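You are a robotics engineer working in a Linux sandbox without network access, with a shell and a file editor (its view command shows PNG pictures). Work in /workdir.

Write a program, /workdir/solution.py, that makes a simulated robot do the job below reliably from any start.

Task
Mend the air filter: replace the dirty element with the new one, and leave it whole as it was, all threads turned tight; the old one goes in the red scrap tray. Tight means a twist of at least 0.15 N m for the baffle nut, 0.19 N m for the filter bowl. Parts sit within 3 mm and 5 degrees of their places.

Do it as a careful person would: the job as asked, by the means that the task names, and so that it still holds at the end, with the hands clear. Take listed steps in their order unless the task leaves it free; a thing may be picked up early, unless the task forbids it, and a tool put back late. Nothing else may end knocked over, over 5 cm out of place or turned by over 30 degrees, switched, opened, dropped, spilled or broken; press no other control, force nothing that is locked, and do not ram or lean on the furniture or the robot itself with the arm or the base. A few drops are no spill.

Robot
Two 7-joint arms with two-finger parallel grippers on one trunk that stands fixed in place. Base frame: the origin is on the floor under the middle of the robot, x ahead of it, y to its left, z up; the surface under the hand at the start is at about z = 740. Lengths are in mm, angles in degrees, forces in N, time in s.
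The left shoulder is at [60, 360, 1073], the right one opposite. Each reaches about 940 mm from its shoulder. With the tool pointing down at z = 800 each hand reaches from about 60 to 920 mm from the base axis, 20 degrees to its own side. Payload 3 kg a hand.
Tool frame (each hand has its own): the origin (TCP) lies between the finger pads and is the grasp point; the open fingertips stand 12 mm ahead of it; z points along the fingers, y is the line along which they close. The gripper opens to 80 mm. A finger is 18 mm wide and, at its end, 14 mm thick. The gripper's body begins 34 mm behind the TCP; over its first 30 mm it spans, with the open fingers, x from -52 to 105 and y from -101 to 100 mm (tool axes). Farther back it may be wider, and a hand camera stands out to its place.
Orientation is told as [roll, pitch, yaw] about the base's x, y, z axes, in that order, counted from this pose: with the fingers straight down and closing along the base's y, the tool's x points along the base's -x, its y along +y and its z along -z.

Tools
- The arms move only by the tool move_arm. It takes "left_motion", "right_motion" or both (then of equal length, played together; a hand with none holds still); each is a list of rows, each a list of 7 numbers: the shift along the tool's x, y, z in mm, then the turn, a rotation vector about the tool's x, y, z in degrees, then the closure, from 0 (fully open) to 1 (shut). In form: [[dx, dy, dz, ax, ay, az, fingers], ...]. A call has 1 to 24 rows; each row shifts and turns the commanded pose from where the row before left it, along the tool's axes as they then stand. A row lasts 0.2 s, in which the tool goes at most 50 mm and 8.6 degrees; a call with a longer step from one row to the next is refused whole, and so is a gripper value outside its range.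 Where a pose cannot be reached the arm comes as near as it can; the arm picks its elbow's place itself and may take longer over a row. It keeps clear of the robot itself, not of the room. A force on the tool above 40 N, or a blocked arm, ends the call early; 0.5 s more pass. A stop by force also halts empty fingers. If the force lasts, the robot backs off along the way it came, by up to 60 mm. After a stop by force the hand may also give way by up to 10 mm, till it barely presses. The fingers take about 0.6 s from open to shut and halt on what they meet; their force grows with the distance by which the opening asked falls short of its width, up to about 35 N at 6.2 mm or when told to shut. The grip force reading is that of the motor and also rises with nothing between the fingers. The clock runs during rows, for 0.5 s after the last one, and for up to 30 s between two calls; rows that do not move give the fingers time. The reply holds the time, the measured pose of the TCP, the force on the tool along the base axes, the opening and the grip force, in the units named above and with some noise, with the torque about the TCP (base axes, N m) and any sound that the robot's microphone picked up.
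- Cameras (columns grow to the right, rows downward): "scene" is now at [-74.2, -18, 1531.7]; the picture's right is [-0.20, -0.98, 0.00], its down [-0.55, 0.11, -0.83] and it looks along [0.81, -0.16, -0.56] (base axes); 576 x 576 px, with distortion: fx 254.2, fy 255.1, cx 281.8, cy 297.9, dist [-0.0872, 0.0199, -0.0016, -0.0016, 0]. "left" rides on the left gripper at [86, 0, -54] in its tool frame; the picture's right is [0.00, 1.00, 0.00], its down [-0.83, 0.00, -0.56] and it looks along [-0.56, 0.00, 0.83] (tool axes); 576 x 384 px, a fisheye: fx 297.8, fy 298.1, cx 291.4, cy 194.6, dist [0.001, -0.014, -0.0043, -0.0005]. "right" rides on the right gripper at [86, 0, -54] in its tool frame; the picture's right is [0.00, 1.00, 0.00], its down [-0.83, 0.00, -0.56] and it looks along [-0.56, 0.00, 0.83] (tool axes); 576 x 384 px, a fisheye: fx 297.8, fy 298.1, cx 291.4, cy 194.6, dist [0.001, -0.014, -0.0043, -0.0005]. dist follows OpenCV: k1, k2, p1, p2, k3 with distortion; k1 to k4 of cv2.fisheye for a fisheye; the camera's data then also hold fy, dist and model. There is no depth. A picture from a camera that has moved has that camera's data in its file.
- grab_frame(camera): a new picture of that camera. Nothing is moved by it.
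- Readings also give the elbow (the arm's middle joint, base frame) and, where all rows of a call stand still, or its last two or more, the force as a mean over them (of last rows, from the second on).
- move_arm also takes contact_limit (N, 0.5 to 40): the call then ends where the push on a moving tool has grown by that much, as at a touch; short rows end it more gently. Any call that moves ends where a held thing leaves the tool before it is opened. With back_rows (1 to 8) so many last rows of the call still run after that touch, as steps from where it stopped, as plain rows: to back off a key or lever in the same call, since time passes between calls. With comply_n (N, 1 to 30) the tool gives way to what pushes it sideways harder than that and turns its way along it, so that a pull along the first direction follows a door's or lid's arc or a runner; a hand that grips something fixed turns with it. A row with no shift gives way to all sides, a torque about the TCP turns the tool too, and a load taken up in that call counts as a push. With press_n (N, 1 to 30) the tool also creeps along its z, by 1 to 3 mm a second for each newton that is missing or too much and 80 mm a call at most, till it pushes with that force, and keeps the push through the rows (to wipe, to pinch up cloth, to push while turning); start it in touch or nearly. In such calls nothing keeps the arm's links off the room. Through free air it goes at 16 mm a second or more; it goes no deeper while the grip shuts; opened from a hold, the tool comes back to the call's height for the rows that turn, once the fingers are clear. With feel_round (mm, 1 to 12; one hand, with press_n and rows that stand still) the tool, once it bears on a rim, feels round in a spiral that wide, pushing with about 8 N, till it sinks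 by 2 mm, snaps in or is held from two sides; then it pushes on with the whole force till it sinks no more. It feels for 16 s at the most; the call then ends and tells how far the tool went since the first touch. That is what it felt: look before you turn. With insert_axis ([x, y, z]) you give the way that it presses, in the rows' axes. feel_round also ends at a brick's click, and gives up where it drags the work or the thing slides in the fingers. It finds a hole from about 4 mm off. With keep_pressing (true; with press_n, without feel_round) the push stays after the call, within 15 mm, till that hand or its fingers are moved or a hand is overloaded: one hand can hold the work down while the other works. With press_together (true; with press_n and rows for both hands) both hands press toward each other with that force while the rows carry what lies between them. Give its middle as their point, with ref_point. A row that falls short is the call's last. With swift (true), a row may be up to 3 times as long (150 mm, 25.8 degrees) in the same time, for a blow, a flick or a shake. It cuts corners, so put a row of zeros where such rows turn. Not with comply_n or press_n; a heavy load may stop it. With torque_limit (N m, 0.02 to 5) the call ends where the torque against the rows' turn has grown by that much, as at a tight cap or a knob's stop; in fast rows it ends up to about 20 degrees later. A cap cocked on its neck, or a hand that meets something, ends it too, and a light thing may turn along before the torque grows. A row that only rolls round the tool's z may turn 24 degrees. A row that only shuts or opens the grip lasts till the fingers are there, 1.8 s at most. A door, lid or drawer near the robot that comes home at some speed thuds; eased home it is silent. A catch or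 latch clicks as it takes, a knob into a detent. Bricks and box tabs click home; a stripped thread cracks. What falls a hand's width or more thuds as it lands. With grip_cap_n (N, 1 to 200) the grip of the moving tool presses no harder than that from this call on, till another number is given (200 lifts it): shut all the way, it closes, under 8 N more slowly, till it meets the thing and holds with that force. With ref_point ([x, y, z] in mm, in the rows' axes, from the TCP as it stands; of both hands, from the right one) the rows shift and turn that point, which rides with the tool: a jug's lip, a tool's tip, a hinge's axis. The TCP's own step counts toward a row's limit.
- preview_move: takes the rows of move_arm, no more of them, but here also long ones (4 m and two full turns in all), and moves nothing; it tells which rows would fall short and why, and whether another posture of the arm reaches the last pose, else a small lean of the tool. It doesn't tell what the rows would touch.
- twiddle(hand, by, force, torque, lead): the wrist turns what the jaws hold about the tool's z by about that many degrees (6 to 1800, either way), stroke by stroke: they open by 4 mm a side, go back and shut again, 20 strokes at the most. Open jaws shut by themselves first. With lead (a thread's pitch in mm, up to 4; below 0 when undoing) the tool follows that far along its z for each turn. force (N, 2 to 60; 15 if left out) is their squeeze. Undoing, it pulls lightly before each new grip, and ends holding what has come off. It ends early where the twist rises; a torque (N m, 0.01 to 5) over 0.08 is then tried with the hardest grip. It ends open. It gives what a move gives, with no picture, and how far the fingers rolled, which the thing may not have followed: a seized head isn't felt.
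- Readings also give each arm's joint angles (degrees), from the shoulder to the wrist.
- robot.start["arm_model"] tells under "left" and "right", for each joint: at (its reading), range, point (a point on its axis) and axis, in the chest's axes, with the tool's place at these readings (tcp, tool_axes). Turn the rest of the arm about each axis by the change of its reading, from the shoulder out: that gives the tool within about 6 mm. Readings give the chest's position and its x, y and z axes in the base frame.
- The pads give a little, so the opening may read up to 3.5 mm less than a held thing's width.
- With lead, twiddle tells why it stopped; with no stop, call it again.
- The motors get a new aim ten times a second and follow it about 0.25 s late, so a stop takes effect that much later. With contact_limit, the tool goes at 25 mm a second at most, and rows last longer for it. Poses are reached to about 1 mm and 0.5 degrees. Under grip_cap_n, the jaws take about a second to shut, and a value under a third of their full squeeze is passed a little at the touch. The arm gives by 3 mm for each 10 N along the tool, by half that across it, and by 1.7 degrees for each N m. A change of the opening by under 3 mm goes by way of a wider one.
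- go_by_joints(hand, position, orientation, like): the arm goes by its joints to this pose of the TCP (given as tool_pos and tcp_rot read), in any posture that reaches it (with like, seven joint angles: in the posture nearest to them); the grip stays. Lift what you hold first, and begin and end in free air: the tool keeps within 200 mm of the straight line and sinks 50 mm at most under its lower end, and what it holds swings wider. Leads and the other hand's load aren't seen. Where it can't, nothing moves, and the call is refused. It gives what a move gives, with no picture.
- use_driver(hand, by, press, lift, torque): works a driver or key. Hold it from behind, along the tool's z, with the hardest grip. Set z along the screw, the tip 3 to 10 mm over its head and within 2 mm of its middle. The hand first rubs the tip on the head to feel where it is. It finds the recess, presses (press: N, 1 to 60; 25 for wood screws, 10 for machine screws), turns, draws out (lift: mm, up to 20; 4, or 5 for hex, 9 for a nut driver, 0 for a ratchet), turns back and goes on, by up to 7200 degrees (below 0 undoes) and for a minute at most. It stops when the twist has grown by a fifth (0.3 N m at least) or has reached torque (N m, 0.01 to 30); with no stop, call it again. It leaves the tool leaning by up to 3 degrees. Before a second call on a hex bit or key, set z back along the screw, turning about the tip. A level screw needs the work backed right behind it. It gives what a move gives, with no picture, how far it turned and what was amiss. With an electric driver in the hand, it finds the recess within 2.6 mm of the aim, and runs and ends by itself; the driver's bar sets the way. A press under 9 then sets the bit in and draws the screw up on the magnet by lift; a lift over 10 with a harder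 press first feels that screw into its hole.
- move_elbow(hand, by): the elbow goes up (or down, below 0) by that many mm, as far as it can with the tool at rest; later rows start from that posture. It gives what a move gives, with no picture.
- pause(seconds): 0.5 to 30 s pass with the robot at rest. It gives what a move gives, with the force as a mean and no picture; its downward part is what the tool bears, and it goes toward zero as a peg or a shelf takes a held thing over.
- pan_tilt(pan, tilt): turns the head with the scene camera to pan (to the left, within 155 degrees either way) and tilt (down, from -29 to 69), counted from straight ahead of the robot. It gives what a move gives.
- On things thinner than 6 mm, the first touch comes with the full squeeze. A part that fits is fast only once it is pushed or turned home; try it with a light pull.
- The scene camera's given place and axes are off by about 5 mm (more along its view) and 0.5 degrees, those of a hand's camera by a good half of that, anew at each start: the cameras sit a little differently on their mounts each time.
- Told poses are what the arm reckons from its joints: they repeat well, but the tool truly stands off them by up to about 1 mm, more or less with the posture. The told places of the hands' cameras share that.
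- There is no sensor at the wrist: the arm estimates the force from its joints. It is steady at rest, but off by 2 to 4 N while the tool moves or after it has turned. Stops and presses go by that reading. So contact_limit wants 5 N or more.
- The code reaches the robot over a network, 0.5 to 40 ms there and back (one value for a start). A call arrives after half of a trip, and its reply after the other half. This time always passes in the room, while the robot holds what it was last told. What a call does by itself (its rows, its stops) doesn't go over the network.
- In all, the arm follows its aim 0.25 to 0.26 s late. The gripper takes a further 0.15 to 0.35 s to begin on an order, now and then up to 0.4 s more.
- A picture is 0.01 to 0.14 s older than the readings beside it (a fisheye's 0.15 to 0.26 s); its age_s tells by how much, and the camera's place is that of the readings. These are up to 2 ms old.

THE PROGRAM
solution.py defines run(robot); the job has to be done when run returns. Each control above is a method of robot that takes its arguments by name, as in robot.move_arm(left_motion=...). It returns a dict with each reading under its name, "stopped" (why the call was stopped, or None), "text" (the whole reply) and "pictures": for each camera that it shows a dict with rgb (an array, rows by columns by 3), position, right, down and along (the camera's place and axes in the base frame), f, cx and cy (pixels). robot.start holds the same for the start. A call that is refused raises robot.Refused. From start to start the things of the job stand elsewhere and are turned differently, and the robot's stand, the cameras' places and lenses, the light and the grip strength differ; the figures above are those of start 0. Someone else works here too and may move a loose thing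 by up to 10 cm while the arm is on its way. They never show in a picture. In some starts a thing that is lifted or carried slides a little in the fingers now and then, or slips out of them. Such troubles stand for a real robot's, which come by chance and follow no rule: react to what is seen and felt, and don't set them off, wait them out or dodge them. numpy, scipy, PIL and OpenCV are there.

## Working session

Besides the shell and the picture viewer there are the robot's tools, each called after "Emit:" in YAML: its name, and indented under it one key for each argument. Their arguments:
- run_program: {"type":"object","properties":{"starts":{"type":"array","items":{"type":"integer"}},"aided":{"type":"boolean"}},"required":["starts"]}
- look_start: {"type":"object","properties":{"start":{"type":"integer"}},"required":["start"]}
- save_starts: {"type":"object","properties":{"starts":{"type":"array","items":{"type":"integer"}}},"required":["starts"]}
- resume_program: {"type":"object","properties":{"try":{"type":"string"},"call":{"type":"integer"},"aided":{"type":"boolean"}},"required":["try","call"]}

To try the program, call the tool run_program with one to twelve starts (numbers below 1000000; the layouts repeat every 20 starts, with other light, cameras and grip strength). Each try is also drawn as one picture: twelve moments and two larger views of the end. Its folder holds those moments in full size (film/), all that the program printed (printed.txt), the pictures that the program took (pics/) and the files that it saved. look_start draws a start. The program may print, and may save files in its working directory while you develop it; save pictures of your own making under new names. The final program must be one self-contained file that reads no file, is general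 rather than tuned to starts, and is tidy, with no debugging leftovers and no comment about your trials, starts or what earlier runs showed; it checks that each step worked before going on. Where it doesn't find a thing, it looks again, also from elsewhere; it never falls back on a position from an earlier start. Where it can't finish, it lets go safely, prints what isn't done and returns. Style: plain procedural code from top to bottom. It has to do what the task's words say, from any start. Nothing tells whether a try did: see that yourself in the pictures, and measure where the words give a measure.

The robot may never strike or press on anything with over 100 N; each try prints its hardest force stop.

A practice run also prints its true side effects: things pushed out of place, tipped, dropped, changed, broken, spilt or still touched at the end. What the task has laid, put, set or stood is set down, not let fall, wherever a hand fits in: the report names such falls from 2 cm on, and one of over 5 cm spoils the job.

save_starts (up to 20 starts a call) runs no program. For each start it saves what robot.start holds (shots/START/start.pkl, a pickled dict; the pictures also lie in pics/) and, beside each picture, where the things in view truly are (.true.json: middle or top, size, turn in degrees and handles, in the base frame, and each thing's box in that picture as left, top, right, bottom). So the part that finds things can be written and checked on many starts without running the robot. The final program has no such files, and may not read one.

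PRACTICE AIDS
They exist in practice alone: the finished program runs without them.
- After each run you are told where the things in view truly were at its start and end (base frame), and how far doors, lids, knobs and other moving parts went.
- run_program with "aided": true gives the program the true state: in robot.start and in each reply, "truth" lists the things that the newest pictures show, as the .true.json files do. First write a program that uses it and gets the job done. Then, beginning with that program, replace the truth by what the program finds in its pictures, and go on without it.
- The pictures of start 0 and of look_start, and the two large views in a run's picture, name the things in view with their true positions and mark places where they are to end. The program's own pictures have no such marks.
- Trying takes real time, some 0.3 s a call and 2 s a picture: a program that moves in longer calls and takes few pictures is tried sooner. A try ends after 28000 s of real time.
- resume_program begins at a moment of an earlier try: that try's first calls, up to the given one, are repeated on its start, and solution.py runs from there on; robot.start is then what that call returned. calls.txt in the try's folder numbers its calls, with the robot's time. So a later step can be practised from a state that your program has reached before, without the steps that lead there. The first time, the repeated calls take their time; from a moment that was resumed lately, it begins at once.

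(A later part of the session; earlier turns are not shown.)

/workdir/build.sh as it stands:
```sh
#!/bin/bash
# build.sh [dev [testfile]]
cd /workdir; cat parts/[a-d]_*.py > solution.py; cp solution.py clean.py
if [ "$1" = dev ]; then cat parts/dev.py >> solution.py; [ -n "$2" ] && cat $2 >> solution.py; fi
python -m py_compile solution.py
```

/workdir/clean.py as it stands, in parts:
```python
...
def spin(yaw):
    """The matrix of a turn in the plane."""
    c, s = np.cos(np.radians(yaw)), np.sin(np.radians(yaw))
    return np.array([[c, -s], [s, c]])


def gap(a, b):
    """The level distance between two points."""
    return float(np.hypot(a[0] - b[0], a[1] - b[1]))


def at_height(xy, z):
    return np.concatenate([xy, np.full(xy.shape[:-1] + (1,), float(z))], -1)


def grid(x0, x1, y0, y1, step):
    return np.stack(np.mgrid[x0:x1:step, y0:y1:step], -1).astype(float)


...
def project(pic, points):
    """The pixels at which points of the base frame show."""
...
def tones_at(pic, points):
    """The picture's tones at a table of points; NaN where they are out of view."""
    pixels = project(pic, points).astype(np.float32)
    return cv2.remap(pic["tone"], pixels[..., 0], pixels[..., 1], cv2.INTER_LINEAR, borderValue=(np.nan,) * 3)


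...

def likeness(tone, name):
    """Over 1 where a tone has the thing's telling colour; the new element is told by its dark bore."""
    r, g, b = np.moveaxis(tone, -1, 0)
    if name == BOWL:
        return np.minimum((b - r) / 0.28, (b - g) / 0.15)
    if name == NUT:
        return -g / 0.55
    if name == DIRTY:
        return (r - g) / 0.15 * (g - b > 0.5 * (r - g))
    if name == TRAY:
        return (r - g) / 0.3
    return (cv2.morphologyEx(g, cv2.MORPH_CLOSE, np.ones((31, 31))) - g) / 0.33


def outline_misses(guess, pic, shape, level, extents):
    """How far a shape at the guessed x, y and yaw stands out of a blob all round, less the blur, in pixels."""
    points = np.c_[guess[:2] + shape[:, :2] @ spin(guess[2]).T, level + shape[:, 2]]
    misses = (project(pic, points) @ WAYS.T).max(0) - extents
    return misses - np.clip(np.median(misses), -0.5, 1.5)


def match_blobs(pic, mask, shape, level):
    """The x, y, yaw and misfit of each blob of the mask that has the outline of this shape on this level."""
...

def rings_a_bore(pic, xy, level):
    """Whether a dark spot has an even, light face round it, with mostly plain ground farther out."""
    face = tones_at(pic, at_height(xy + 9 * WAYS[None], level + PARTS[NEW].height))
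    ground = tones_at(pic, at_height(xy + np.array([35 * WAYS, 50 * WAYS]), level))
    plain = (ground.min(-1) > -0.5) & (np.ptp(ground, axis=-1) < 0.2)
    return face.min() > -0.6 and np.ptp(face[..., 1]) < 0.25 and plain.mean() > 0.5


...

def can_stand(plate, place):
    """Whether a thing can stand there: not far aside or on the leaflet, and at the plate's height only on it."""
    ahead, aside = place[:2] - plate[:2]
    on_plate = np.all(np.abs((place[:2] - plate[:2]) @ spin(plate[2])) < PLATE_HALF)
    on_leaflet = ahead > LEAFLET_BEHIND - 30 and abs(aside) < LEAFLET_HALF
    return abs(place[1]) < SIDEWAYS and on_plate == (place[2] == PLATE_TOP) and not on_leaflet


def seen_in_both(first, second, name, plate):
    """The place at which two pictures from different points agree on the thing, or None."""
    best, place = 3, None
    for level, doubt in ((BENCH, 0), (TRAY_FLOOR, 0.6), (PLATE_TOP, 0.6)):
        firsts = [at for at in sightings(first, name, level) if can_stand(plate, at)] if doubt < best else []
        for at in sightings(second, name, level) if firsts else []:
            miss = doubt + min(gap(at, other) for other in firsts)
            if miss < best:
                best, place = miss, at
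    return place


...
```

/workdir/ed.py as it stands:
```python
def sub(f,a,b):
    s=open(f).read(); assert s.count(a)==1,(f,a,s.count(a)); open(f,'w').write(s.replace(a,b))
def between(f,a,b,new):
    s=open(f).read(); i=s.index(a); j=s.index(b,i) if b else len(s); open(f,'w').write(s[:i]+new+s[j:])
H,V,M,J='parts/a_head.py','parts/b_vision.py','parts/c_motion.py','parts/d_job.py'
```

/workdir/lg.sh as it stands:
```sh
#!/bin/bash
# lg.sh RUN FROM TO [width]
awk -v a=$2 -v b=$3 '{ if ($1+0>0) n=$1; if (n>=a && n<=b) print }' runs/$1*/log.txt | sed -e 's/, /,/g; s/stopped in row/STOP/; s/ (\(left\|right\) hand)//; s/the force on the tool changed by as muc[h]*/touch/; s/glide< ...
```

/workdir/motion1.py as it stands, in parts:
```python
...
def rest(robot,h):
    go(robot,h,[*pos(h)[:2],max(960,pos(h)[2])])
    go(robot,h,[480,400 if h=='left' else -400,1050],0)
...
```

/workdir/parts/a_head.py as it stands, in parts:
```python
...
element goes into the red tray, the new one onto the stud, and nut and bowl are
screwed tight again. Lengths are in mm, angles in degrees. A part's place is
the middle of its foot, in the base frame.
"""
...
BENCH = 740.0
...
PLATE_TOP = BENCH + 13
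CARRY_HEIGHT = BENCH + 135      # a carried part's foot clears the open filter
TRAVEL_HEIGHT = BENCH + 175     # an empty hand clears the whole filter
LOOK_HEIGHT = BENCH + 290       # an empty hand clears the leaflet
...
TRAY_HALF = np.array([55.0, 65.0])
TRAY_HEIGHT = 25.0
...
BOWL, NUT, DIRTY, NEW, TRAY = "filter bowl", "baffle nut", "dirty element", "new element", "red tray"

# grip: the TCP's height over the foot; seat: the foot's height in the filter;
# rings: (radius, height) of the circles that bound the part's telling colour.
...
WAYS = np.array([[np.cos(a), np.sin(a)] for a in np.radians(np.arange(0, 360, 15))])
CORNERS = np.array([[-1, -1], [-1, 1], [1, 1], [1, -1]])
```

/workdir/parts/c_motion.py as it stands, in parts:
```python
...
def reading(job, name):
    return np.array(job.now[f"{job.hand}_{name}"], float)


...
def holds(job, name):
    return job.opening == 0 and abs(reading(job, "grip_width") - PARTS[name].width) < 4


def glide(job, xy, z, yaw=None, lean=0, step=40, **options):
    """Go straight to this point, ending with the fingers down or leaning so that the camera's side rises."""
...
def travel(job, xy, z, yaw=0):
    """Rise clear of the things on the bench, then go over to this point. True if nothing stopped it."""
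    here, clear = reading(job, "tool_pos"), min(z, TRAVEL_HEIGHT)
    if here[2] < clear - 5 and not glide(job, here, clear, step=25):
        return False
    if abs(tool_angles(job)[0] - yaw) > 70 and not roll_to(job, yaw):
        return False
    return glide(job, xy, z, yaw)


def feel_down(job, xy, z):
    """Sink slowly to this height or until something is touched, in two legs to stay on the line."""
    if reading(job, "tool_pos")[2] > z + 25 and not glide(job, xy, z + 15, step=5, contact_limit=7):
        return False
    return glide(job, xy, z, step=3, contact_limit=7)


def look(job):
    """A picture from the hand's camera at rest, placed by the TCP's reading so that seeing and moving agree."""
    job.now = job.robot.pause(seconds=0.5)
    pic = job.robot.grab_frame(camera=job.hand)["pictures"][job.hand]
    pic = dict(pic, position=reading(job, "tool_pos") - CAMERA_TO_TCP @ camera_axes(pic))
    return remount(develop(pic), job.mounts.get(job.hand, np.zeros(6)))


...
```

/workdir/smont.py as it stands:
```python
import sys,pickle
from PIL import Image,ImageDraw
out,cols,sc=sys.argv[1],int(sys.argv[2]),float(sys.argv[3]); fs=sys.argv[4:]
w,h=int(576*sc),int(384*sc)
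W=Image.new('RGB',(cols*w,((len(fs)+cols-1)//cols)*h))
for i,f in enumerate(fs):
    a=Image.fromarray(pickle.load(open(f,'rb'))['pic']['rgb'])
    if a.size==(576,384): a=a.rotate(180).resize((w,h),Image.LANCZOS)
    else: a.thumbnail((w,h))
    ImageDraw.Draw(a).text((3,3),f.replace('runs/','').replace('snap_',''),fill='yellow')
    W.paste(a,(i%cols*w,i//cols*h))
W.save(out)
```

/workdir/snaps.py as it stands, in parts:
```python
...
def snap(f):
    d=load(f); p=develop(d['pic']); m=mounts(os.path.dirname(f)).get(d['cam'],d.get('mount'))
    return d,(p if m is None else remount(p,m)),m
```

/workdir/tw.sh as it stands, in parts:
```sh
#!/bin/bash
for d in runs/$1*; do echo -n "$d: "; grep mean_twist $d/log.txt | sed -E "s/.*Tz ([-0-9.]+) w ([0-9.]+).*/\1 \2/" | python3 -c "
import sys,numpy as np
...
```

```bash
cd /workdir && ./lg.sh 025 3 50 150 | grep -v ' pic ' | grep -v MOVED | sed -E 's/F \[[^]]*\] Tz [-0-9.]+ //' | cut -c1-130 | head -34; python smont.py pics/m.png 4 0.7 $(ls runs/025*/snap* | sed -n '2,9p;18,25p')
```

```text
5 195.1 r roll_to<travel [521.0,-0.2,1030.3] [0.2,0.0,-179.8] w 78.3 j7 -135.2  (703,-90,-90) 
6 197.4 r travel [563.3,-148.3,915.0] [0.1,-0.1,179.8] w 78.3 j7 -146.7  (703,-90,-90) 
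7 199.8 r glide [563.9,-150.0,914.5] [-1.2,66.1,178.5] w 78.3 j7 -21.8  (703,-90,-90) 
8 200.7 r glide [562.9,-150.7,847.3] [0.9,65.8,179.5] w 78.3 j7 -19.1  (703,-90,-90) 
9 203.6 r glide [564.3,-149.1,802.3] [-0.3,65.9,178.9] w 78.3 j7 -16.3  (703,-90,-90) 
10 205.3 r fing [564.2,-149.2,802.3] [-0.3,65.9,178.9] w 47.0 j7 -16.2  (703,-90,-90) 
11 206.4 r glide [564.5,-150.0,899.4] [-0.3,66.0,179.1] w 47.0 j7 -21.4  (703,-90,-90) 
12 208.9 r glide [563.5,-150.0,901.1] [0.1,0.4,178.9] w 47.0 j7 -144.8  (703,-90,-90) 
13 210.9 r roll_to<travel [564.0,-149.7,901.0] [0.0,-0.2,30.7] w 47.0 j7 -3.9  (703,-90,-90) 
14 211.6 r travel [564.1,-150.0,899.3] [-0.4,0.2,29.6] w 47.0 j7 -2.3  (703,-90,-90) 
15 213.5 r glide [563.5,-151.0,806.2] [0.2,-19.9,29.4] w 47.0 j7 1.7  (703,-90,-90) 
16 216.3 r glide [563.9,-150.2,770.1] [0.0,-20.1,29.2] w 47.0 j7 2.0  (703,-90,-90) ['STOP 12: the force on the tool changed 
17 217.5 r fing [563.9,-150.2,770.1] [0.0,-20.1,29.2] w 73.9 j7 2.0  (703,-90,-90) 
18 219.1 r glide [564.4,-149.3,849.4] [0.0,-20.1,29.2] w 73.9 j7 1.2  (703,-90,-90) 
19 220.2 r glide [564.0,-149.9,915.2] [0.0,-0.1,29.3] w 73.9 j7 -2.3  (703,-90,-90) 
22 226.3 r roll_to<travel [564.2,-149.9,915.5] [0.1,0.1,179.9] w 56.0 j7 -147.4  (703,-90,-90) 
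23 228.5 r travel [586.0,154.4,914.9] [0.3,-0.1,179.9] w 56.0 j7 -122.5  (703,-90,-90) 
24 231.2 r glide [587.4,152.8,915.2] [-0.9,54.8,179.4] w 56.0 j7 -59.4  (703,-90,-90) 
25 232.4 r glide [586.9,154.1,817.6] [0.2,55.1,179.4] w 56.0 j7 -50.3  (703,-90,-90) 
26 235.3 r glide [587.4,153.8,773.8] [0.1,55.1,179.4] w 56.0 j7 -46.8  (703,-90,-90) 
27 237.2 r fing [587.4,153.8,773.9] [0.1,55.1,179.4] w 24.9 j7 -46.8  (703,-90,-90) 
28 238.6 r glide [586.7,153.4,901.0] [0.1,55.0,179.5] w 24.9 j7 -58.3  (703,-90,-90) 
29 240.6 r glide [587.2,154.6,899.8] [0.0,-0.4,179.7] w 24.9 j7 -122.7  (703,-90,-90) 
30 242.4 r roll_to<travel [586.3,154.3,898.9] [0.1,0.1,60.5] w 24.9 j7 -11.6  (703,-90,-90) 
31 243.1 r travel [587.8,154.0,900.9] [0.1,0.1,59.6] w 24.9 j7 -10.9  (703,-90,-90) 
32 244.4 r glide [587.2,154.7,795.0] [-0.2,-20.3,59.7] w 24.9 j7 -12.8  (703,-90,-90) 
33 247.2 r glide [587.4,154.0,761.3] [-0.3,-20.6,59.7] w 24.9 j7 -12.8  (703,-90,-90) ['STOP 11: the force on the tool chang
34 248.1 r fing [586.9,154.0,760.8] [0.1,-20.0,59.6] w 51.9 j7 -12.9  (703,-90,-90) 
35 249.4 r glide [586.5,153.9,850.3] [0.0,-20.0,59.6] w 51.9 j7 -13.0  (703,-90,-90) 
36 250.6 r glide [587.5,153.8,915.0] [-0.2,-0.3,59.5] w 51.9 j7 -10.4  (703,-90,-90) 
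39 256.4 r roll_to<travel [586.8,154.3,914.7] [0.0,-0.1,-179.6] w 56.0 j7 -123.2  (703,-90,-90) 
40 257.7 r travel [542.7,9.9,915.4] [-0.2,0.1,179.8] w 56.0 j7 -128.5  (703,-90,-90) 
41 259.6 r glide [542.6,9.9,914.3] [0.2,45.0,179.7] w 56.0 j7 -59.0  (703,-90,-90) 
42 260.7 r glide [543.2,10.4,801.9] [0.2,45.1,179.7] w 56.0 j7 -42.5  (703,-90,-90) 
```

View /workdir/pics/m.png

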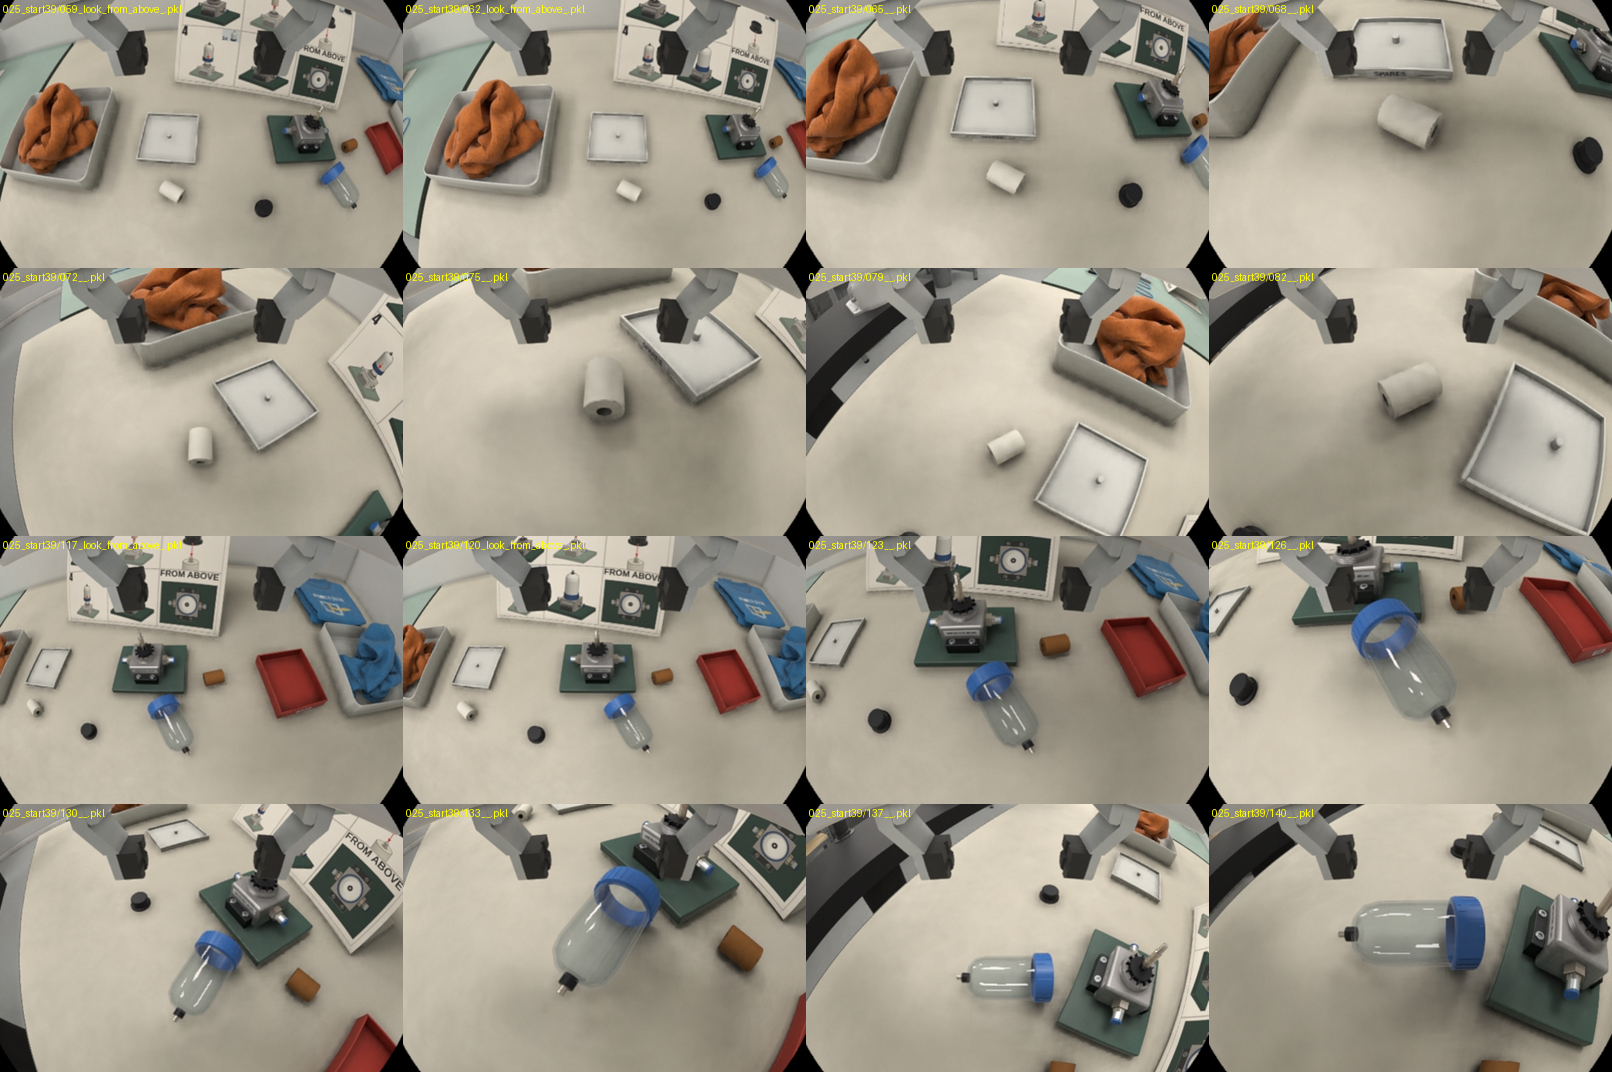

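```bash
cd /workdir && grep -h -B1 -H "held thing left" runs/*/log.txt | grep -v '^--' | sed -E "s/runs\///; s/\/log.txt//; s/, /,/g; s/F \[[^]]*\] Tz [-0-9.]+ //; s/ j7 [-0-9.]+//; s/stopped in row/ROW/; s/\] \[[-0-9.,]+\] w/] w/" | cut -c1-175 | tail -50
```

```text
015_start0-158 214.5 r set_fingers<grip_on_bench [602.7,-257.0,772.9] w 25.3 ('dir',602,-258,763,-80,0) (652,-40,-90) 
015_start0:159 216.4 r glide<lift [602.4,-257.4,854.5] w 0.0 ('dir',601,-260,763,-77,0) (652,-40,-90) ['ROW 7 (right hand): the held thing left the tool; the comma']
015_start0-244 307.9 r set_fingers<grip_on_bench [407.9,-221.0,768.1] w 25.5 ('dir',408,-222,758,163,0) (652,-40,-90) 
015_start0:245 309.9 r glide<lift [407.8,-220.3,858.9] w 0.0 ('dir',410,-214,758,167,0) (652,-40,-90) ['ROW 8 (right hand): the held thing left the tool; the comma']
017_start20-48 62.1 r comes_free<unscrew<grip_in_filter [651.9,-41.0,867.7] w 47.4 ('fil',652,-40,850,-60,0) (653,-40,-90) 
017_start20:49 64.3 r glide<lift [652.4,-40.6,939.3] w 0.0 ('fil',653,-40,843,-54,0) (653,-40,-90) ['ROW 5 (right hand): the held thing left the tool; the comma']
020_start39-119 181.0 r glide<lift [702.8,-88.7,904.0] w 25.5 ('dir',702,-89,895,-86,0) (703,-90,-90) 
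020_start39:120 183.3 r glide<travel<put_in_tray [670.3,-364.5,903.7] w 0.0 ('dir',679,-213,753,15,90) (703,-90,-90) ['heard: thud','ROW 8 (right hand): the held thing left th
```

```bash
cd /workdir && grep -B1 -H "held thing left" runs/*/printed.txt | grep -v '^--' | sed -E "s/runs\///; s/\/printed.txt//; s/, /,/g; s/F \[[^]]*\] T[z]? [-0-9.]+ //; s/ j7 [-0-9.]+//; s/stopped in row/ROW/; s/\] \[[-0-9.,]+\] w/] w/" | cut -c1-195 | tail -30; cat ev.py | head -40
```

```text
005_start0-pull [653.0,-39.0,870.7] 107.5 w 47.7  ('bowl',[653.0,-41.0,850.0],-71.0,0) ('head',[653.0,-40.0,795.0],-90.0,0)
005_start0:up [652.8,-38.6,946.3] 108.1 w 0.0 ['ROW 5 (right hand): the held thing left the tool; the commanded pose is now the measured one'] ('bowl',[653.0,-40.0,843.0],-67.0,0) ('head',[653.0,
008_start0-up [652.2,-39.6,888.6] -0.4 w 26.0  ('dir',[653.0,-40.0,862.0],-86.0,0) ('head',[653.0,-40.0,795.0],-90.0,0)
008_start0:over [646.5,-99.6,889.4] -0.6 w 0.0 ['ROW 3 (right hand): the held thing left the tool; the commanded pose is now the measured one'] ('dir',[653.0,-40.0,825.0],-79.0,0) ('head',[653.0,
# ev.py RUNPREFIX : the notable events of each run
import sys,glob,re
for d in sorted(glob.glob(f'runs/{sys.argv[1]}*')):
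    L=open(d+'/log.txt').read().split('\n'); print('==',d); head=None; out=[]; n='0'; hand=''
    for l in L:
        w=l.split()
        if not w: continue
        if w[0]=='MOVED':
            if not any(k in l for k in ('825.0]','851.0]','826.0]')): out.append(f"{n}:MOVED {w[1][:3]}{w[2][:2]} {re.sub(r'[.]0| ','',' '.join(w[3:]))}")
            continue
        n=w[0]
        if w[1]=='pic':
            if 'search' in w[2] and not (out and out[-1].endswith('search')): out.append(f'{n}:search')
            elif 'search' in w[2]: out[-1]=out[-1][:-6]+'+search'
            continue
        if w[2]!=hand and 'set_fingers' in l: hand=w[2]; out.append(f'{n}:HAND {hand}')
        m=re.search(r"\((\d+), (-?\d+), (-?\d+)\)",l); p=re.search(r"\('(...)', ([^)]*)\)",l); part=p and (p[1]+' '+p[2].replace(' ',''))
        if m:
            h=[int(a) for a in m.groups()]
            if head is None or max(abs(a-b) for a,b in zip(h,head))>2: out.append(f'{n}:head {h} {w[3][:18]}'); head=h
        if 'held thing' in l: out.append(f'{n}:SLIP {w[3][6:22]} {part}')
        elif 'heard' in l: out.append(f"{n}:{re.search('heard[a-z: ]*',l)[0]} {w[3][:22]} {part}")
        elif 'since the first' in l: out.append(f"{n}:feel {p and p[1]} {re.search(r'touch: (.[^]]*.)',l)[1]}")
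        elif 'stopped' in l and not any(k in w[3] for k in ('set_down','seek_seat','start_thread')): out.append(f'{n}:STOP {w[3][:40]} {part}')
        elif 'comes_free<start' in l and 'stopped' not in l: out.append(f'{n}:NOTHREAD {part}')
        if 'fall' in l or 'short' in l: out.append(f'{n}:SHORT {w[3][:30]}')
    print(' | '.join(out))
```

```bash
cd /workdir && cp -r parts parts_v1 && python3 - <<'E'
from ed import *
sub(H,'''A part's place is
the middle of its foot, in the base frame.''','''A thing's place is
the x, y and z of the point under its middle (base frame), then its tilt and,
if it has toppled, the direction from its top to its foot.''')
sub(H,"CARRY_HEIGHT = BENCH + 135      # a carried part's foot clears the open filter\n","")
between(H,'# grip: the TCP','WAYS =','''# Heights over the part's foot: grip is where it is held, tip_grip where it is held to be stood up.
# Heights of its foot: seat in the filter, carry clear of everything even if it slides in the fingers.
# rings: (radius, height) of the circles that bound its telling colour; tilts: how it can come to rest.
ELEMENT = SimpleNamespace(width=26, height=36, grip=26, tip_grip=31, tip_lean=55, seat=BENCH + 67, carry=BENCH + 130,
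                          rings=[(13, 0), (13, 36)], tilts=[0, 90], bore=4.8, pitch=0, turns=0)
PARTS = {
    BOWL: SimpleNamespace(width=48, height=93, grip=64, tip_grip=60, tip_lean=68, seat=BENCH + 52, carry=BENCH + 145,
                          rings=[(26, 0), (26, 16)], tilts=[0, 92, -92], drain=81,
                          pitch=2, turns=2, tight=0.19, squeeze=13),
    NUT: SimpleNamespace(width=26, height=16, grip=16, tip_grip=12, tip_lean=47, seat=BENCH + 103, carry=BENCH + 130,
                         rings=[(16, 0), (16, 2), (13, 15), (12, 16)], tilts=[0, 103, -103, 180],
                         pitch=1, turns=6, tight=0.15, squeeze=30),
    DIRTY: ELEMENT,
    NEW: ELEMENT,
}

''')
between(V,'def likeness','def outline_misses','''def likeness(tone, name, tilt=0):
    """Over 1 where a tone has the thing's telling colour. The pale new element is told by its bore or its edges."""
    r, g, b = np.moveaxis(tone, -1, 0)
    if name == BOWL:
        return np.minimum((b - r) / 0.28, (b - g) / 0.15)
    if name == NUT:
        return -g / 0.55
    if name == DIRTY:
        return (r - g) / 0.15 * (g - b > 0.5 * (r - g))
    if name == TRAY:
        return (r - g) / 0.3
    if tilt:
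        return ndimage.gaussian_gradient_magnitude(tone.mean(-1), 1) / 0.012
    return (cv2.morphologyEx(g, cv2.MORPH_CLOSE, np.ones((31, 31))) - g) / 0.33


def shape_of(name, tilt):
    """Points round what tells the thing, as it rests with its top tipped so far toward the robot."""
    if name == TRAY:
        return np.concatenate([at_height(CORNERS * TRAY_HALF, z) for z in (0, TRAY_HEIGHT)])
    part = PARTS[name]
    if name == NEW and not tilt:
        return at_height(part.bore * WAYS, part.height)
    shape = np.concatenate([at_height(radius * WAYS, z - part.height / 2) for radius, z in part.rings])
    shape = Rotation.from_euler("y", -tilt, degrees=True).apply(shape)
    return shape - [0, 0, shape[:, 2].min()]


''')
between(V,'def rings_a_bore','def can_stand','''def looks_right(pic, name, place):
    """Whether the rest of the part shows as well: the bowl's dark drain, the new element's pale body."""
    xy, (level, tilt, heading) = place[:2], place[2:]
    if name == BOWL and tilt:
        drain = xy + spin(heading) @ [PARTS[BOWL].height / 2 - PARTS[BOWL].drain, 0]
        return tones_at(pic, at_height(drain + grid(-9, 10, -9, 10, 3), level + 23)).max(-1).min() < -0.7
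    if name == NEW:
        face = tones_at(pic, at_height(xy + 9 * WAYS[None], level + (ELEMENT.width - 3 if tilt else ELEMENT.height)))
        ground = tones_at(pic, at_height(xy + np.array([35 * WAYS, 50 * WAYS]), level))
        plain = (ground.min(-1) > -0.5) & (np.ptp(ground, axis=-1) < 0.2)
        return face.min() > -0.6 and np.ptp(face[..., 1]) < (0.5 if tilt else 0.25) and plain.mean() > 0.5
    return True


def sightings(pic, name, level, tilts=(0,)):
    """The places on this level where the picture shows something like this thing, at one of these tilts."""
    matches, places = [], []
    for tilt in tilts:
        like, shape = likeness(pic["tone"], name, tilt), shape_of(name, tilt)
        matches += [(misfit, x, y, level, abs(tilt), yaw + 180 * (tilt < 0))
                    for least in (1, 1.4, 1.9) for x, y, yaw, misfit in match_blobs(pic, like > least, shape, level)]
    for _, *place in sorted(matches):
        if all(gap(place, at) > 8 for at in places) and looks_right(pic, name, np.array(place)):
            places.append(np.array(place))
    return places


''')
sub(V,'def seen_in_both(first, second, name, plate):','def seen_in_both(first, second, name, plate, tilts):')
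sub(V,'sightings(first, name, level)','sightings(first, name, level, tilts)')
sub(V,'sightings(second, name, level)','sightings(second, name, level, tilts)')
sub(V,'''def grid(''','''def upright(xy, z):
    return np.r_[xy[:2], z, 0, 0]


def grid(''')
sub(M,'''    return glide(job, xy, z, yaw)
''','''    return glide(job, xy, z, yaw, step=40 if job.opening else 20)
''')
between(M,'def feel_down','def look(','''def feel_down(job, xy, z, lean=0):
    """Sink slowly to this height or until something is touched, in two legs to stay on the line."""
    if reading(job, "tool_pos")[2] > z + 25 and not glide(job, xy, z + 15, lean=lean, step=5, contact_limit=7):
        return False
    return glide(job, xy, z, lean=lean, step=3, contact_limit=7)


''')
sub(M,'PARTS[name].width) < 4','PARTS[name].width - 1) < 5.5')
E
cat snaps.py; cat > t12.py <<'E'
import sys,glob,time
from snaps import *
name={'new':NEW,'nut':NUT,'bowl':BOWL,'dirty':DIRTY}[sys.argv[1]]
np.set_printoptions(suppress=True)
for f in sorted(sum([glob.glob(a) for a in sys.argv[2:]],[])):
    d,p,m=snap(f); t=d['truth'].get(name)
    if not t or d['cam']=='scene' or t['foot_top_z'][0]>760: continue
    c=np.array(t['centre'])
    if gap(c,p['position'])>330: continue
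    t0=time.time(); S=sightings(p,name,BENCH,PARTS[name].tilts)
    print(f[5:8],f.split('snap_')[1][:3],'d',int(gap(c,p['position'])),int(p['position'][2]),'tilt',t['tilt'],int(t['yaw']),[(*(s[:2]-c[:2]).round(1).tolist(),int(s[3]),int(s[4])) for s in S],round(time.time()-t0,1))
E
./build.sh dev; python t12.py new 'runs/025*/snap*'; python t12.py bowl 'runs/025*/snap*';  python t12.py dirty 'runs/025*/snap*' 'runs/024*/snap*'
```

```text
import pickle,glob,os,functools
from clean import *
np.set_printoptions(precision=1,suppress=True,linewidth=200)
def load(f):
    d=pickle.load(open(f,'rb'))
    if isinstance(d,dict) and d.get('tcp') is not None and d['cam']!='scene': d['pic']=dict(d['pic'],position=d['tcp']-CAMERA_TO_TCP@camera_axes(d['pic']))
    return d
@functools.cache
def mounts(run):
    F=sorted(glob.glob(f'{run}/snap*')); M={}
    for i,f in enumerate(F):
        if 'calibrate' in f and 'calibrate' not in F[i-1]:
            D=[load(g) for g in F[i-1:i+3]]; c=D[1]['truth']['filter head']['centre']
            M[D[0]['cam']]=fit_plate([develop(d['pic']) for d in D],[*c[:2],0])[3:]
    return M
def snap(f):
    d=load(f); p=develop(d['pic']); m=mounts(os.path.dirname(f)).get(d['cam'],d.get('mount'))
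    return d,(p if m is None else remount(p,m)),m
025 003 d 214 1083 tilt 0 152 [(0.1, 0.4, 0, 9), (96.8, 11.8, 0, 17)] 0.4
025 059 d 116 1083 tilt 90 -31 [(92.3, 7.9, 0, 43)] 0.6
025 062 d 117 1083 tilt 90 -31 [(92.4, 16.2, 0, 8)] 0.5
025 065 d 86 968 tilt 90 -31 [(85.5, 12.3, 0, 6)] 0.5
025 068 d 86 864 tilt 90 -31 [] 0.5
025 072 d 85 968 tilt 90 -31 [(91.0, 2.1, 0, -10)] 0.4
025 075 d 86 863 tilt 90 -31 [] 0.4
025 079 d 85 968 tilt 90 -31 [] 0.3
025 082 d 86 864 tilt 90 -31 [] 0.4
025 088 d 239 1082 tilt 90 -31 [(90.4, -5.1, 0, 21), (-56.6, -329.9, 0, -17)] 0.3
025 091 d 172 1083 tilt 90 -31 [(90.2, 3.1, 0, -8), (192.1, 170.0, 0, -39)] 0.4
025 094 d 190 967 tilt 90 -31 [(82.2, -7.5, 0, 26)] 0.5
025 097 d 191 864 tilt 90 -31 [] 0.7
025 101 d 239 968 tilt 90 -31 [(89.0, -16.7, 0, 167)] 0.5
025 104 d 240 864 tilt 90 -31 [] 0.7
025 108 d 230 968 tilt 90 -31 [(99.8, -16.8, 0, 180)] 0.2
025 111 d 230 863 tilt 90 -31 [] 0.4
025 120 d 294 1082 tilt 90 -31 [(91.5, -11.0, 0, 149)] 0.4
025 123 d 327 967 tilt 90 -31 [(83.7, -27.9, 0, -4)] 0.5
025 126 d 329 886 tilt 90 -31 [] 0.6
025 003 d 199 1083 tilt 0 102 [(0.1, -0.3, 0, 5)] 0.2
025 059 d 285 1083 tilt 92 -61 [(-0.7, -2.2, 92, 29), (67.4, 33.1, 92, 204)] 0.1
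025 065 d 323 968 tilt 92 -61 [(66.4, 33.5, 92, 207), (69.2, 25.4, 92, 194)] 0.1
025 068 d 324 864 tilt 92 -61 [] 0.0
025 072 d 243 968 tilt 92 -61 [] 0.0
025 075 d 241 863 tilt 92 -61 [] 0.0
025 079 d 244 968 tilt 92 -61 [] 0.0
025 082 d 244 864 tilt 92 -61 [] 0.0
025 088 d 166 1082 tilt 92 -61 [(1.9, -1.8, 92, 30)] 0.2
025 091 d 240 1083 tilt 92 -61 [(68.0, 34.5, 92, 206), (-0.3, -0.8, 92, 388)] 0.2
025 094 d 190 967 tilt 92 -61 [(68.1, 35.2, 92, 206), (-0.1, -0.1, 92, 388)] 0.1
025 097 d 190 864 tilt 92 -61 [] 0.1
025 101 d 104 968 tilt 92 -61 [] 0.1
025 104 d 104 864 tilt 92 -61 [] 0.0
025 108 d 88 968 tilt 92 -61 [] 0.0
025 111 d 88 863 tilt 92 -61 [] 0.0
025 117 d 112 1082 tilt 92 -61 [(0.4, -0.4, 92, 29)] 0.1
025 120 d 117 1082 tilt 92 -61 [(0.9, -1.6, 92, 390)] 0.1
025 123 d 86 967 tilt 92 -61 [(-0.3, 0.5, 92, 388)] 0.1
025 126 d 86 886 tilt 92 -61 [(-0.8, 1.4, 92, 28), (66.7, 41.2, 92, 213)] 0.1
025 130 d 86 968 tilt 92 -61 [(-0.4, -0.6, 92, 29)] 0.2
025 133 d 87 885 tilt 92 -61 [(-1.2, 1.1, 92, 27), (67.0, 36.3, 92, 207)] 0.1
025 137 d 86 968 tilt 92 -61 [(66.0, 36.9, 92, 210), (-0.7, -0.9, 92, 29)] 0.1
025 140 d 86 885 tilt 92 -61 [(-1.2, -0.9, 92, 28), (65.5, 37.1, 92, 210)] 0.1
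024 031 d 329 968 tilt 90 15 [] 0.0
024 034 d 329 864 tilt 90 15 [] 0.0
024 038 d 290 968 tilt 90 15 [] 0.0
024 041 d 291 864 tilt 90 15 [] 0.0
024 047 d 273 1084 tilt 90 15 [(0.9, -0.8, 90, 103)] 0.1
024 050 d 288 1083 tilt 90 15 [(1.2, -1.5, 90, 103)] 0.1
024 053 d 258 967 tilt 90 15 [(1.5, -0.4, 90, 104)] 0.1
024 056 d 260 886 tilt 90 15 [(2.0, -0.3, 90, 105)] 0.1
024 060 d 219 968 tilt 90 15 [(0.8, -0.3, 90, 105)] 0.1
024 063 d 219 886 tilt 90 15 [(1.2, -0.8, 90, 106)] 0.1
024 067 d 137 968 tilt 90 15 [] 0.0
024 070 d 137 886 tilt 90 15 [] 0.0
024 076 d 113 1082 tilt 90 15 [(-0.0, -0.6, 90, 101)] 0.1
024 079 d 117 1082 tilt 90 15 [(0.0, -1.2, 90, 101)] 0.1
024 082 d 86 968 tilt 90 15 [(-0.4, -0.3, 90, 104)] 0.1
024 085 d 85 863 tilt 90 15 [(-1.0, 0.3, 90, 104)] 0.1
024 089 d 86 967 tilt 90 15 [(-0.8, -0.7, 90, 104)] 0.1
024 092 d 85 863 tilt 90 15 [(-1.1, -0.4, 90, 104)] 0.1
024 096 d 86 966 tilt 90 15 [(-0.1, -0.7, 90, 104)] 0.1
024 099 d 86 864 tilt 90 15 [(-0.3, -1.4, 90, 105)] 0.1
025 003 d 325 1083 tilt 90 15 [(1.2, -2.4, 90, 105)] 0.1
025 079 d 308 968 tilt 90 15 [] 0.0
025 082 d 307 864 tilt 90 15 [] 0.0
025 088 d 285 1082 tilt 90 15 [(0.8, -1.6, 90, 104)] 0.1
025 094 d 304 967 tilt 90 15 [(1.0, -1.8, 90, 106)] 0.1
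025 097 d 304 864 tilt 90 15 [] 0.0
025 101 d 220 968 tilt 90 15 [] 0.0
025 104 d 220 864 tilt 90 15 [] 0.0
025 108 d 167 968 tilt 90 15 [] 0.0
025 111 d 167 863 tilt 90 15 [] 0.0
025 117 d 206 1082 tilt 90 15 [(0.1, -1.1, 90, 103)] 0.1
025 120 d 236 1082 tilt 90 15 [(0.6, -1.5, 90, 103)] 0.1
025 123 d 198 967 tilt 90 15 [(0.2, -0.6, 90, 103)] 0.1
025 126 d 198 886 tilt 90 15 [] 0.0
025 130 d 145 968 tilt 90 15 [(0.1, -0.7, 90, 104)] 0.1
025 133 d 145 885 tilt 90 15 [(-0.2, -1.0, 90, 104)] 0.1
025 137 d 59 968 tilt 90 15 [] 0.0
025 140 d 60 885 tilt 90 15 [] 0.0
```

```bash
cd /workdir && cat > t13.py <<'E'
import sys,glob
from snaps import *
from PIL import Image
rows=[]
for f in sys.argv[1:]:
    d,p,m=snap(f); t=d['truth'].get(NEW)
    c=np.array(t['centre']); uv=project(p,c); half=40*p['f']/np.linalg.norm(c-p['position']); k=100/half
    A=np.array([[-k,0,100+k*uv[0]],[0,-k,100+k*uv[1]]])
    g=p['tone'].mean(-1)
    ims=[128+300*g, 60*likeness(p['tone'],NEW,90), 128+1500*cv2.GaussianBlur(p['tone'][...,2]-p['tone'][...,0],(0,0),1.5)]
    rows.append(np.concatenate([cv2.warpAffine(i.astype(np.float32),A,(200,200)) for i in ims]))
Image.fromarray(np.clip(np.concatenate(rows,1),0,255).astype(np.uint8)).save('pics/m.png')
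E
python t13.py $(ls runs/025*/snap* | sed -n '2,9p')
```

```text
(no output)
```

View /workdir/pics/m.png

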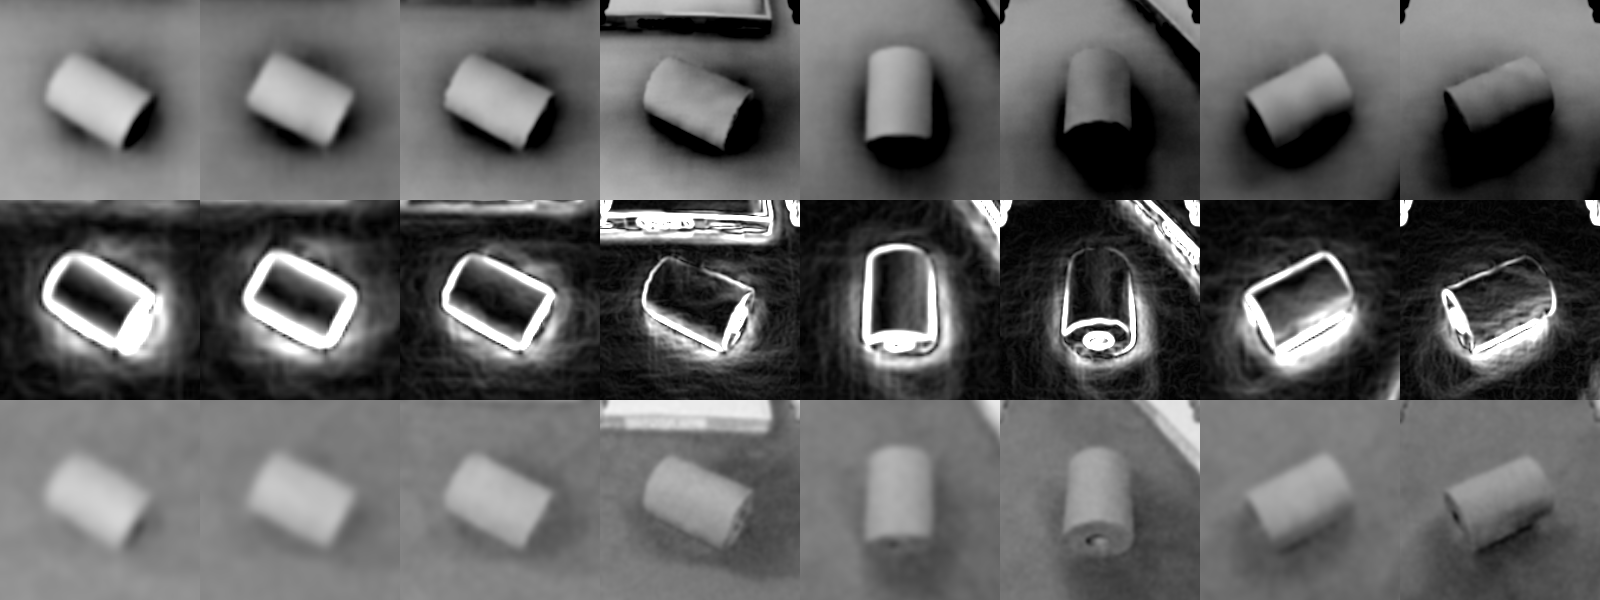

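```bash
cd /workdir && python3 - <<'E'
from ed import *
sub(V,'''        return ndimage.gaussian_gradient_magnitude(tone.mean(-1), 1) / 0.012
''','''        b = cv2.GaussianBlur(b, (0, 0), 1)
        return (b - cv2.morphologyEx(b, cv2.MORPH_OPEN, np.ones((61, 61)))) / 0.14
''')
sub(V,'''is told by its bore or its edges."""''','''is told by its bore or its sheen."""''')
sub(V,'''    return shape - [0, 0, shape[:, 2].min()]
''','''    shape[:, 2] -= shape[:, 2].min()
    return shape[shape[:, 2] > 0.45 * part.width] if name == NEW else shape
''')
E
./build.sh dev; python t12.py new 'runs/025*/snap*'; python t13.py $(ls runs/025*/snap* | sed -n '2,9p'); python3 - <<'E'
from snaps import *
for f in sorted(glob.glob('runs/025*/snap*'))[-8:]:
    d,p,m=snap(f); c=np.array(d['truth'][BOWL]['centre'][:2])
    for hd in (29,209):
        u=spin(hd)[:,0]; T=tones_at(p,at_height(c-34.5*u+grid(-6,7,-6,7,2),763)).reshape(-1,3); B=tones_at(p,at_height(c+grid(-9,10,-9,10,3),763)).reshape(-1,3)
        print(hd,(T[T.max(1).argsort()[8]]*100).round(),(np.median(B,0)*100).round(),end=' | ')
    print()
E
```

```text
025 003 d 214 1083 tilt 0 152 [(0.1, 0.4, 0, 9), (96.8, 11.8, 0, 17)] 0.3
025 059 d 116 1083 tilt 90 -31 [(92.3, 7.9, 0, 43), (197.5, -36.3, 90, 2)] 0.6
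025 062 d 117 1083 tilt 90 -31 [(92.4, 16.2, 0, 8)] 0.4
025 065 d 86 968 tilt 90 -31 [(85.5, 12.3, 0, 6), (-0.1, 1.1, 90, 61)] 0.4
025 068 d 86 864 tilt 90 -31 [(-1.6, 0.6, 90, 60)] 0.5
025 072 d 85 968 tilt 90 -31 [(91.0, 2.1, 0, -10)] 0.4
025 075 d 86 863 tilt 90 -31 [] 0.4
025 079 d 85 968 tilt 90 -31 [] 0.4
025 082 d 86 864 tilt 90 -31 [] 0.3
025 088 d 239 1082 tilt 90 -31 [(90.4, -5.1, 0, 21), (-56.6, -329.9, 0, -17)] 0.3
025 091 d 172 1083 tilt 90 -31 [(90.2, 3.1, 0, -8), (192.1, 170.0, 0, -39)] 0.4
025 094 d 190 967 tilt 90 -31 [(82.2, -7.5, 0, 26)] 0.5
025 097 d 191 864 tilt 90 -31 [] 0.6
025 101 d 239 968 tilt 90 -31 [(89.0, -16.7, 0, 167)] 0.3
025 104 d 240 864 tilt 90 -31 [] 0.6
025 108 d 230 968 tilt 90 -31 [(99.8, -16.8, 0, 180)] 0.2
025 111 d 230 863 tilt 90 -31 [] 0.4
025 120 d 294 1082 tilt 90 -31 [(91.5, -11.0, 0, 149)] 0.4
025 123 d 327 967 tilt 90 -31 [(83.7, -27.9, 0, -4)] 0.5
025 126 d 329 886 tilt 90 -31 [] 0.5
29 [-68. -63. -58.] [-24. -19. -16.] | 209 [-95. -74. -35.] [-24. -19. -16.] | 
29 [-50. -45. -41.] [-27. -22. -19.] | 209 [-110.  -76.  -30.] [-27. -22. -19.] | 
29 [-57. -52. -49.] [-28. -23. -20.] | 209 [-126.  -79.  -26.] [-28. -23. -20.] | 
29 [-81. -77. -75.] [-28. -23. -22.] | 209 [-23. -20. -19.] [-28. -23. -22.] | 
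29 [-54. -50. -47.] [-29. -24. -21.] | 209 [-106.  -83.  -43.] [-29. -24. -21.] | 
29 [-71. -66. -62.] [-39. -33. -30.] | 209 [-98. -76. -36.] [-39. -33. -30.] | 
29 [-58. -53. -51.] [-27. -22. -20.] | 209 [-106.  -82.  -43.] [-27. -22. -20.] | 
29 [-47. -45. -42.] [-18. -13. -12.] | 209 [-123.  -99.  -59.] [-18. -13. -12.] | 
```

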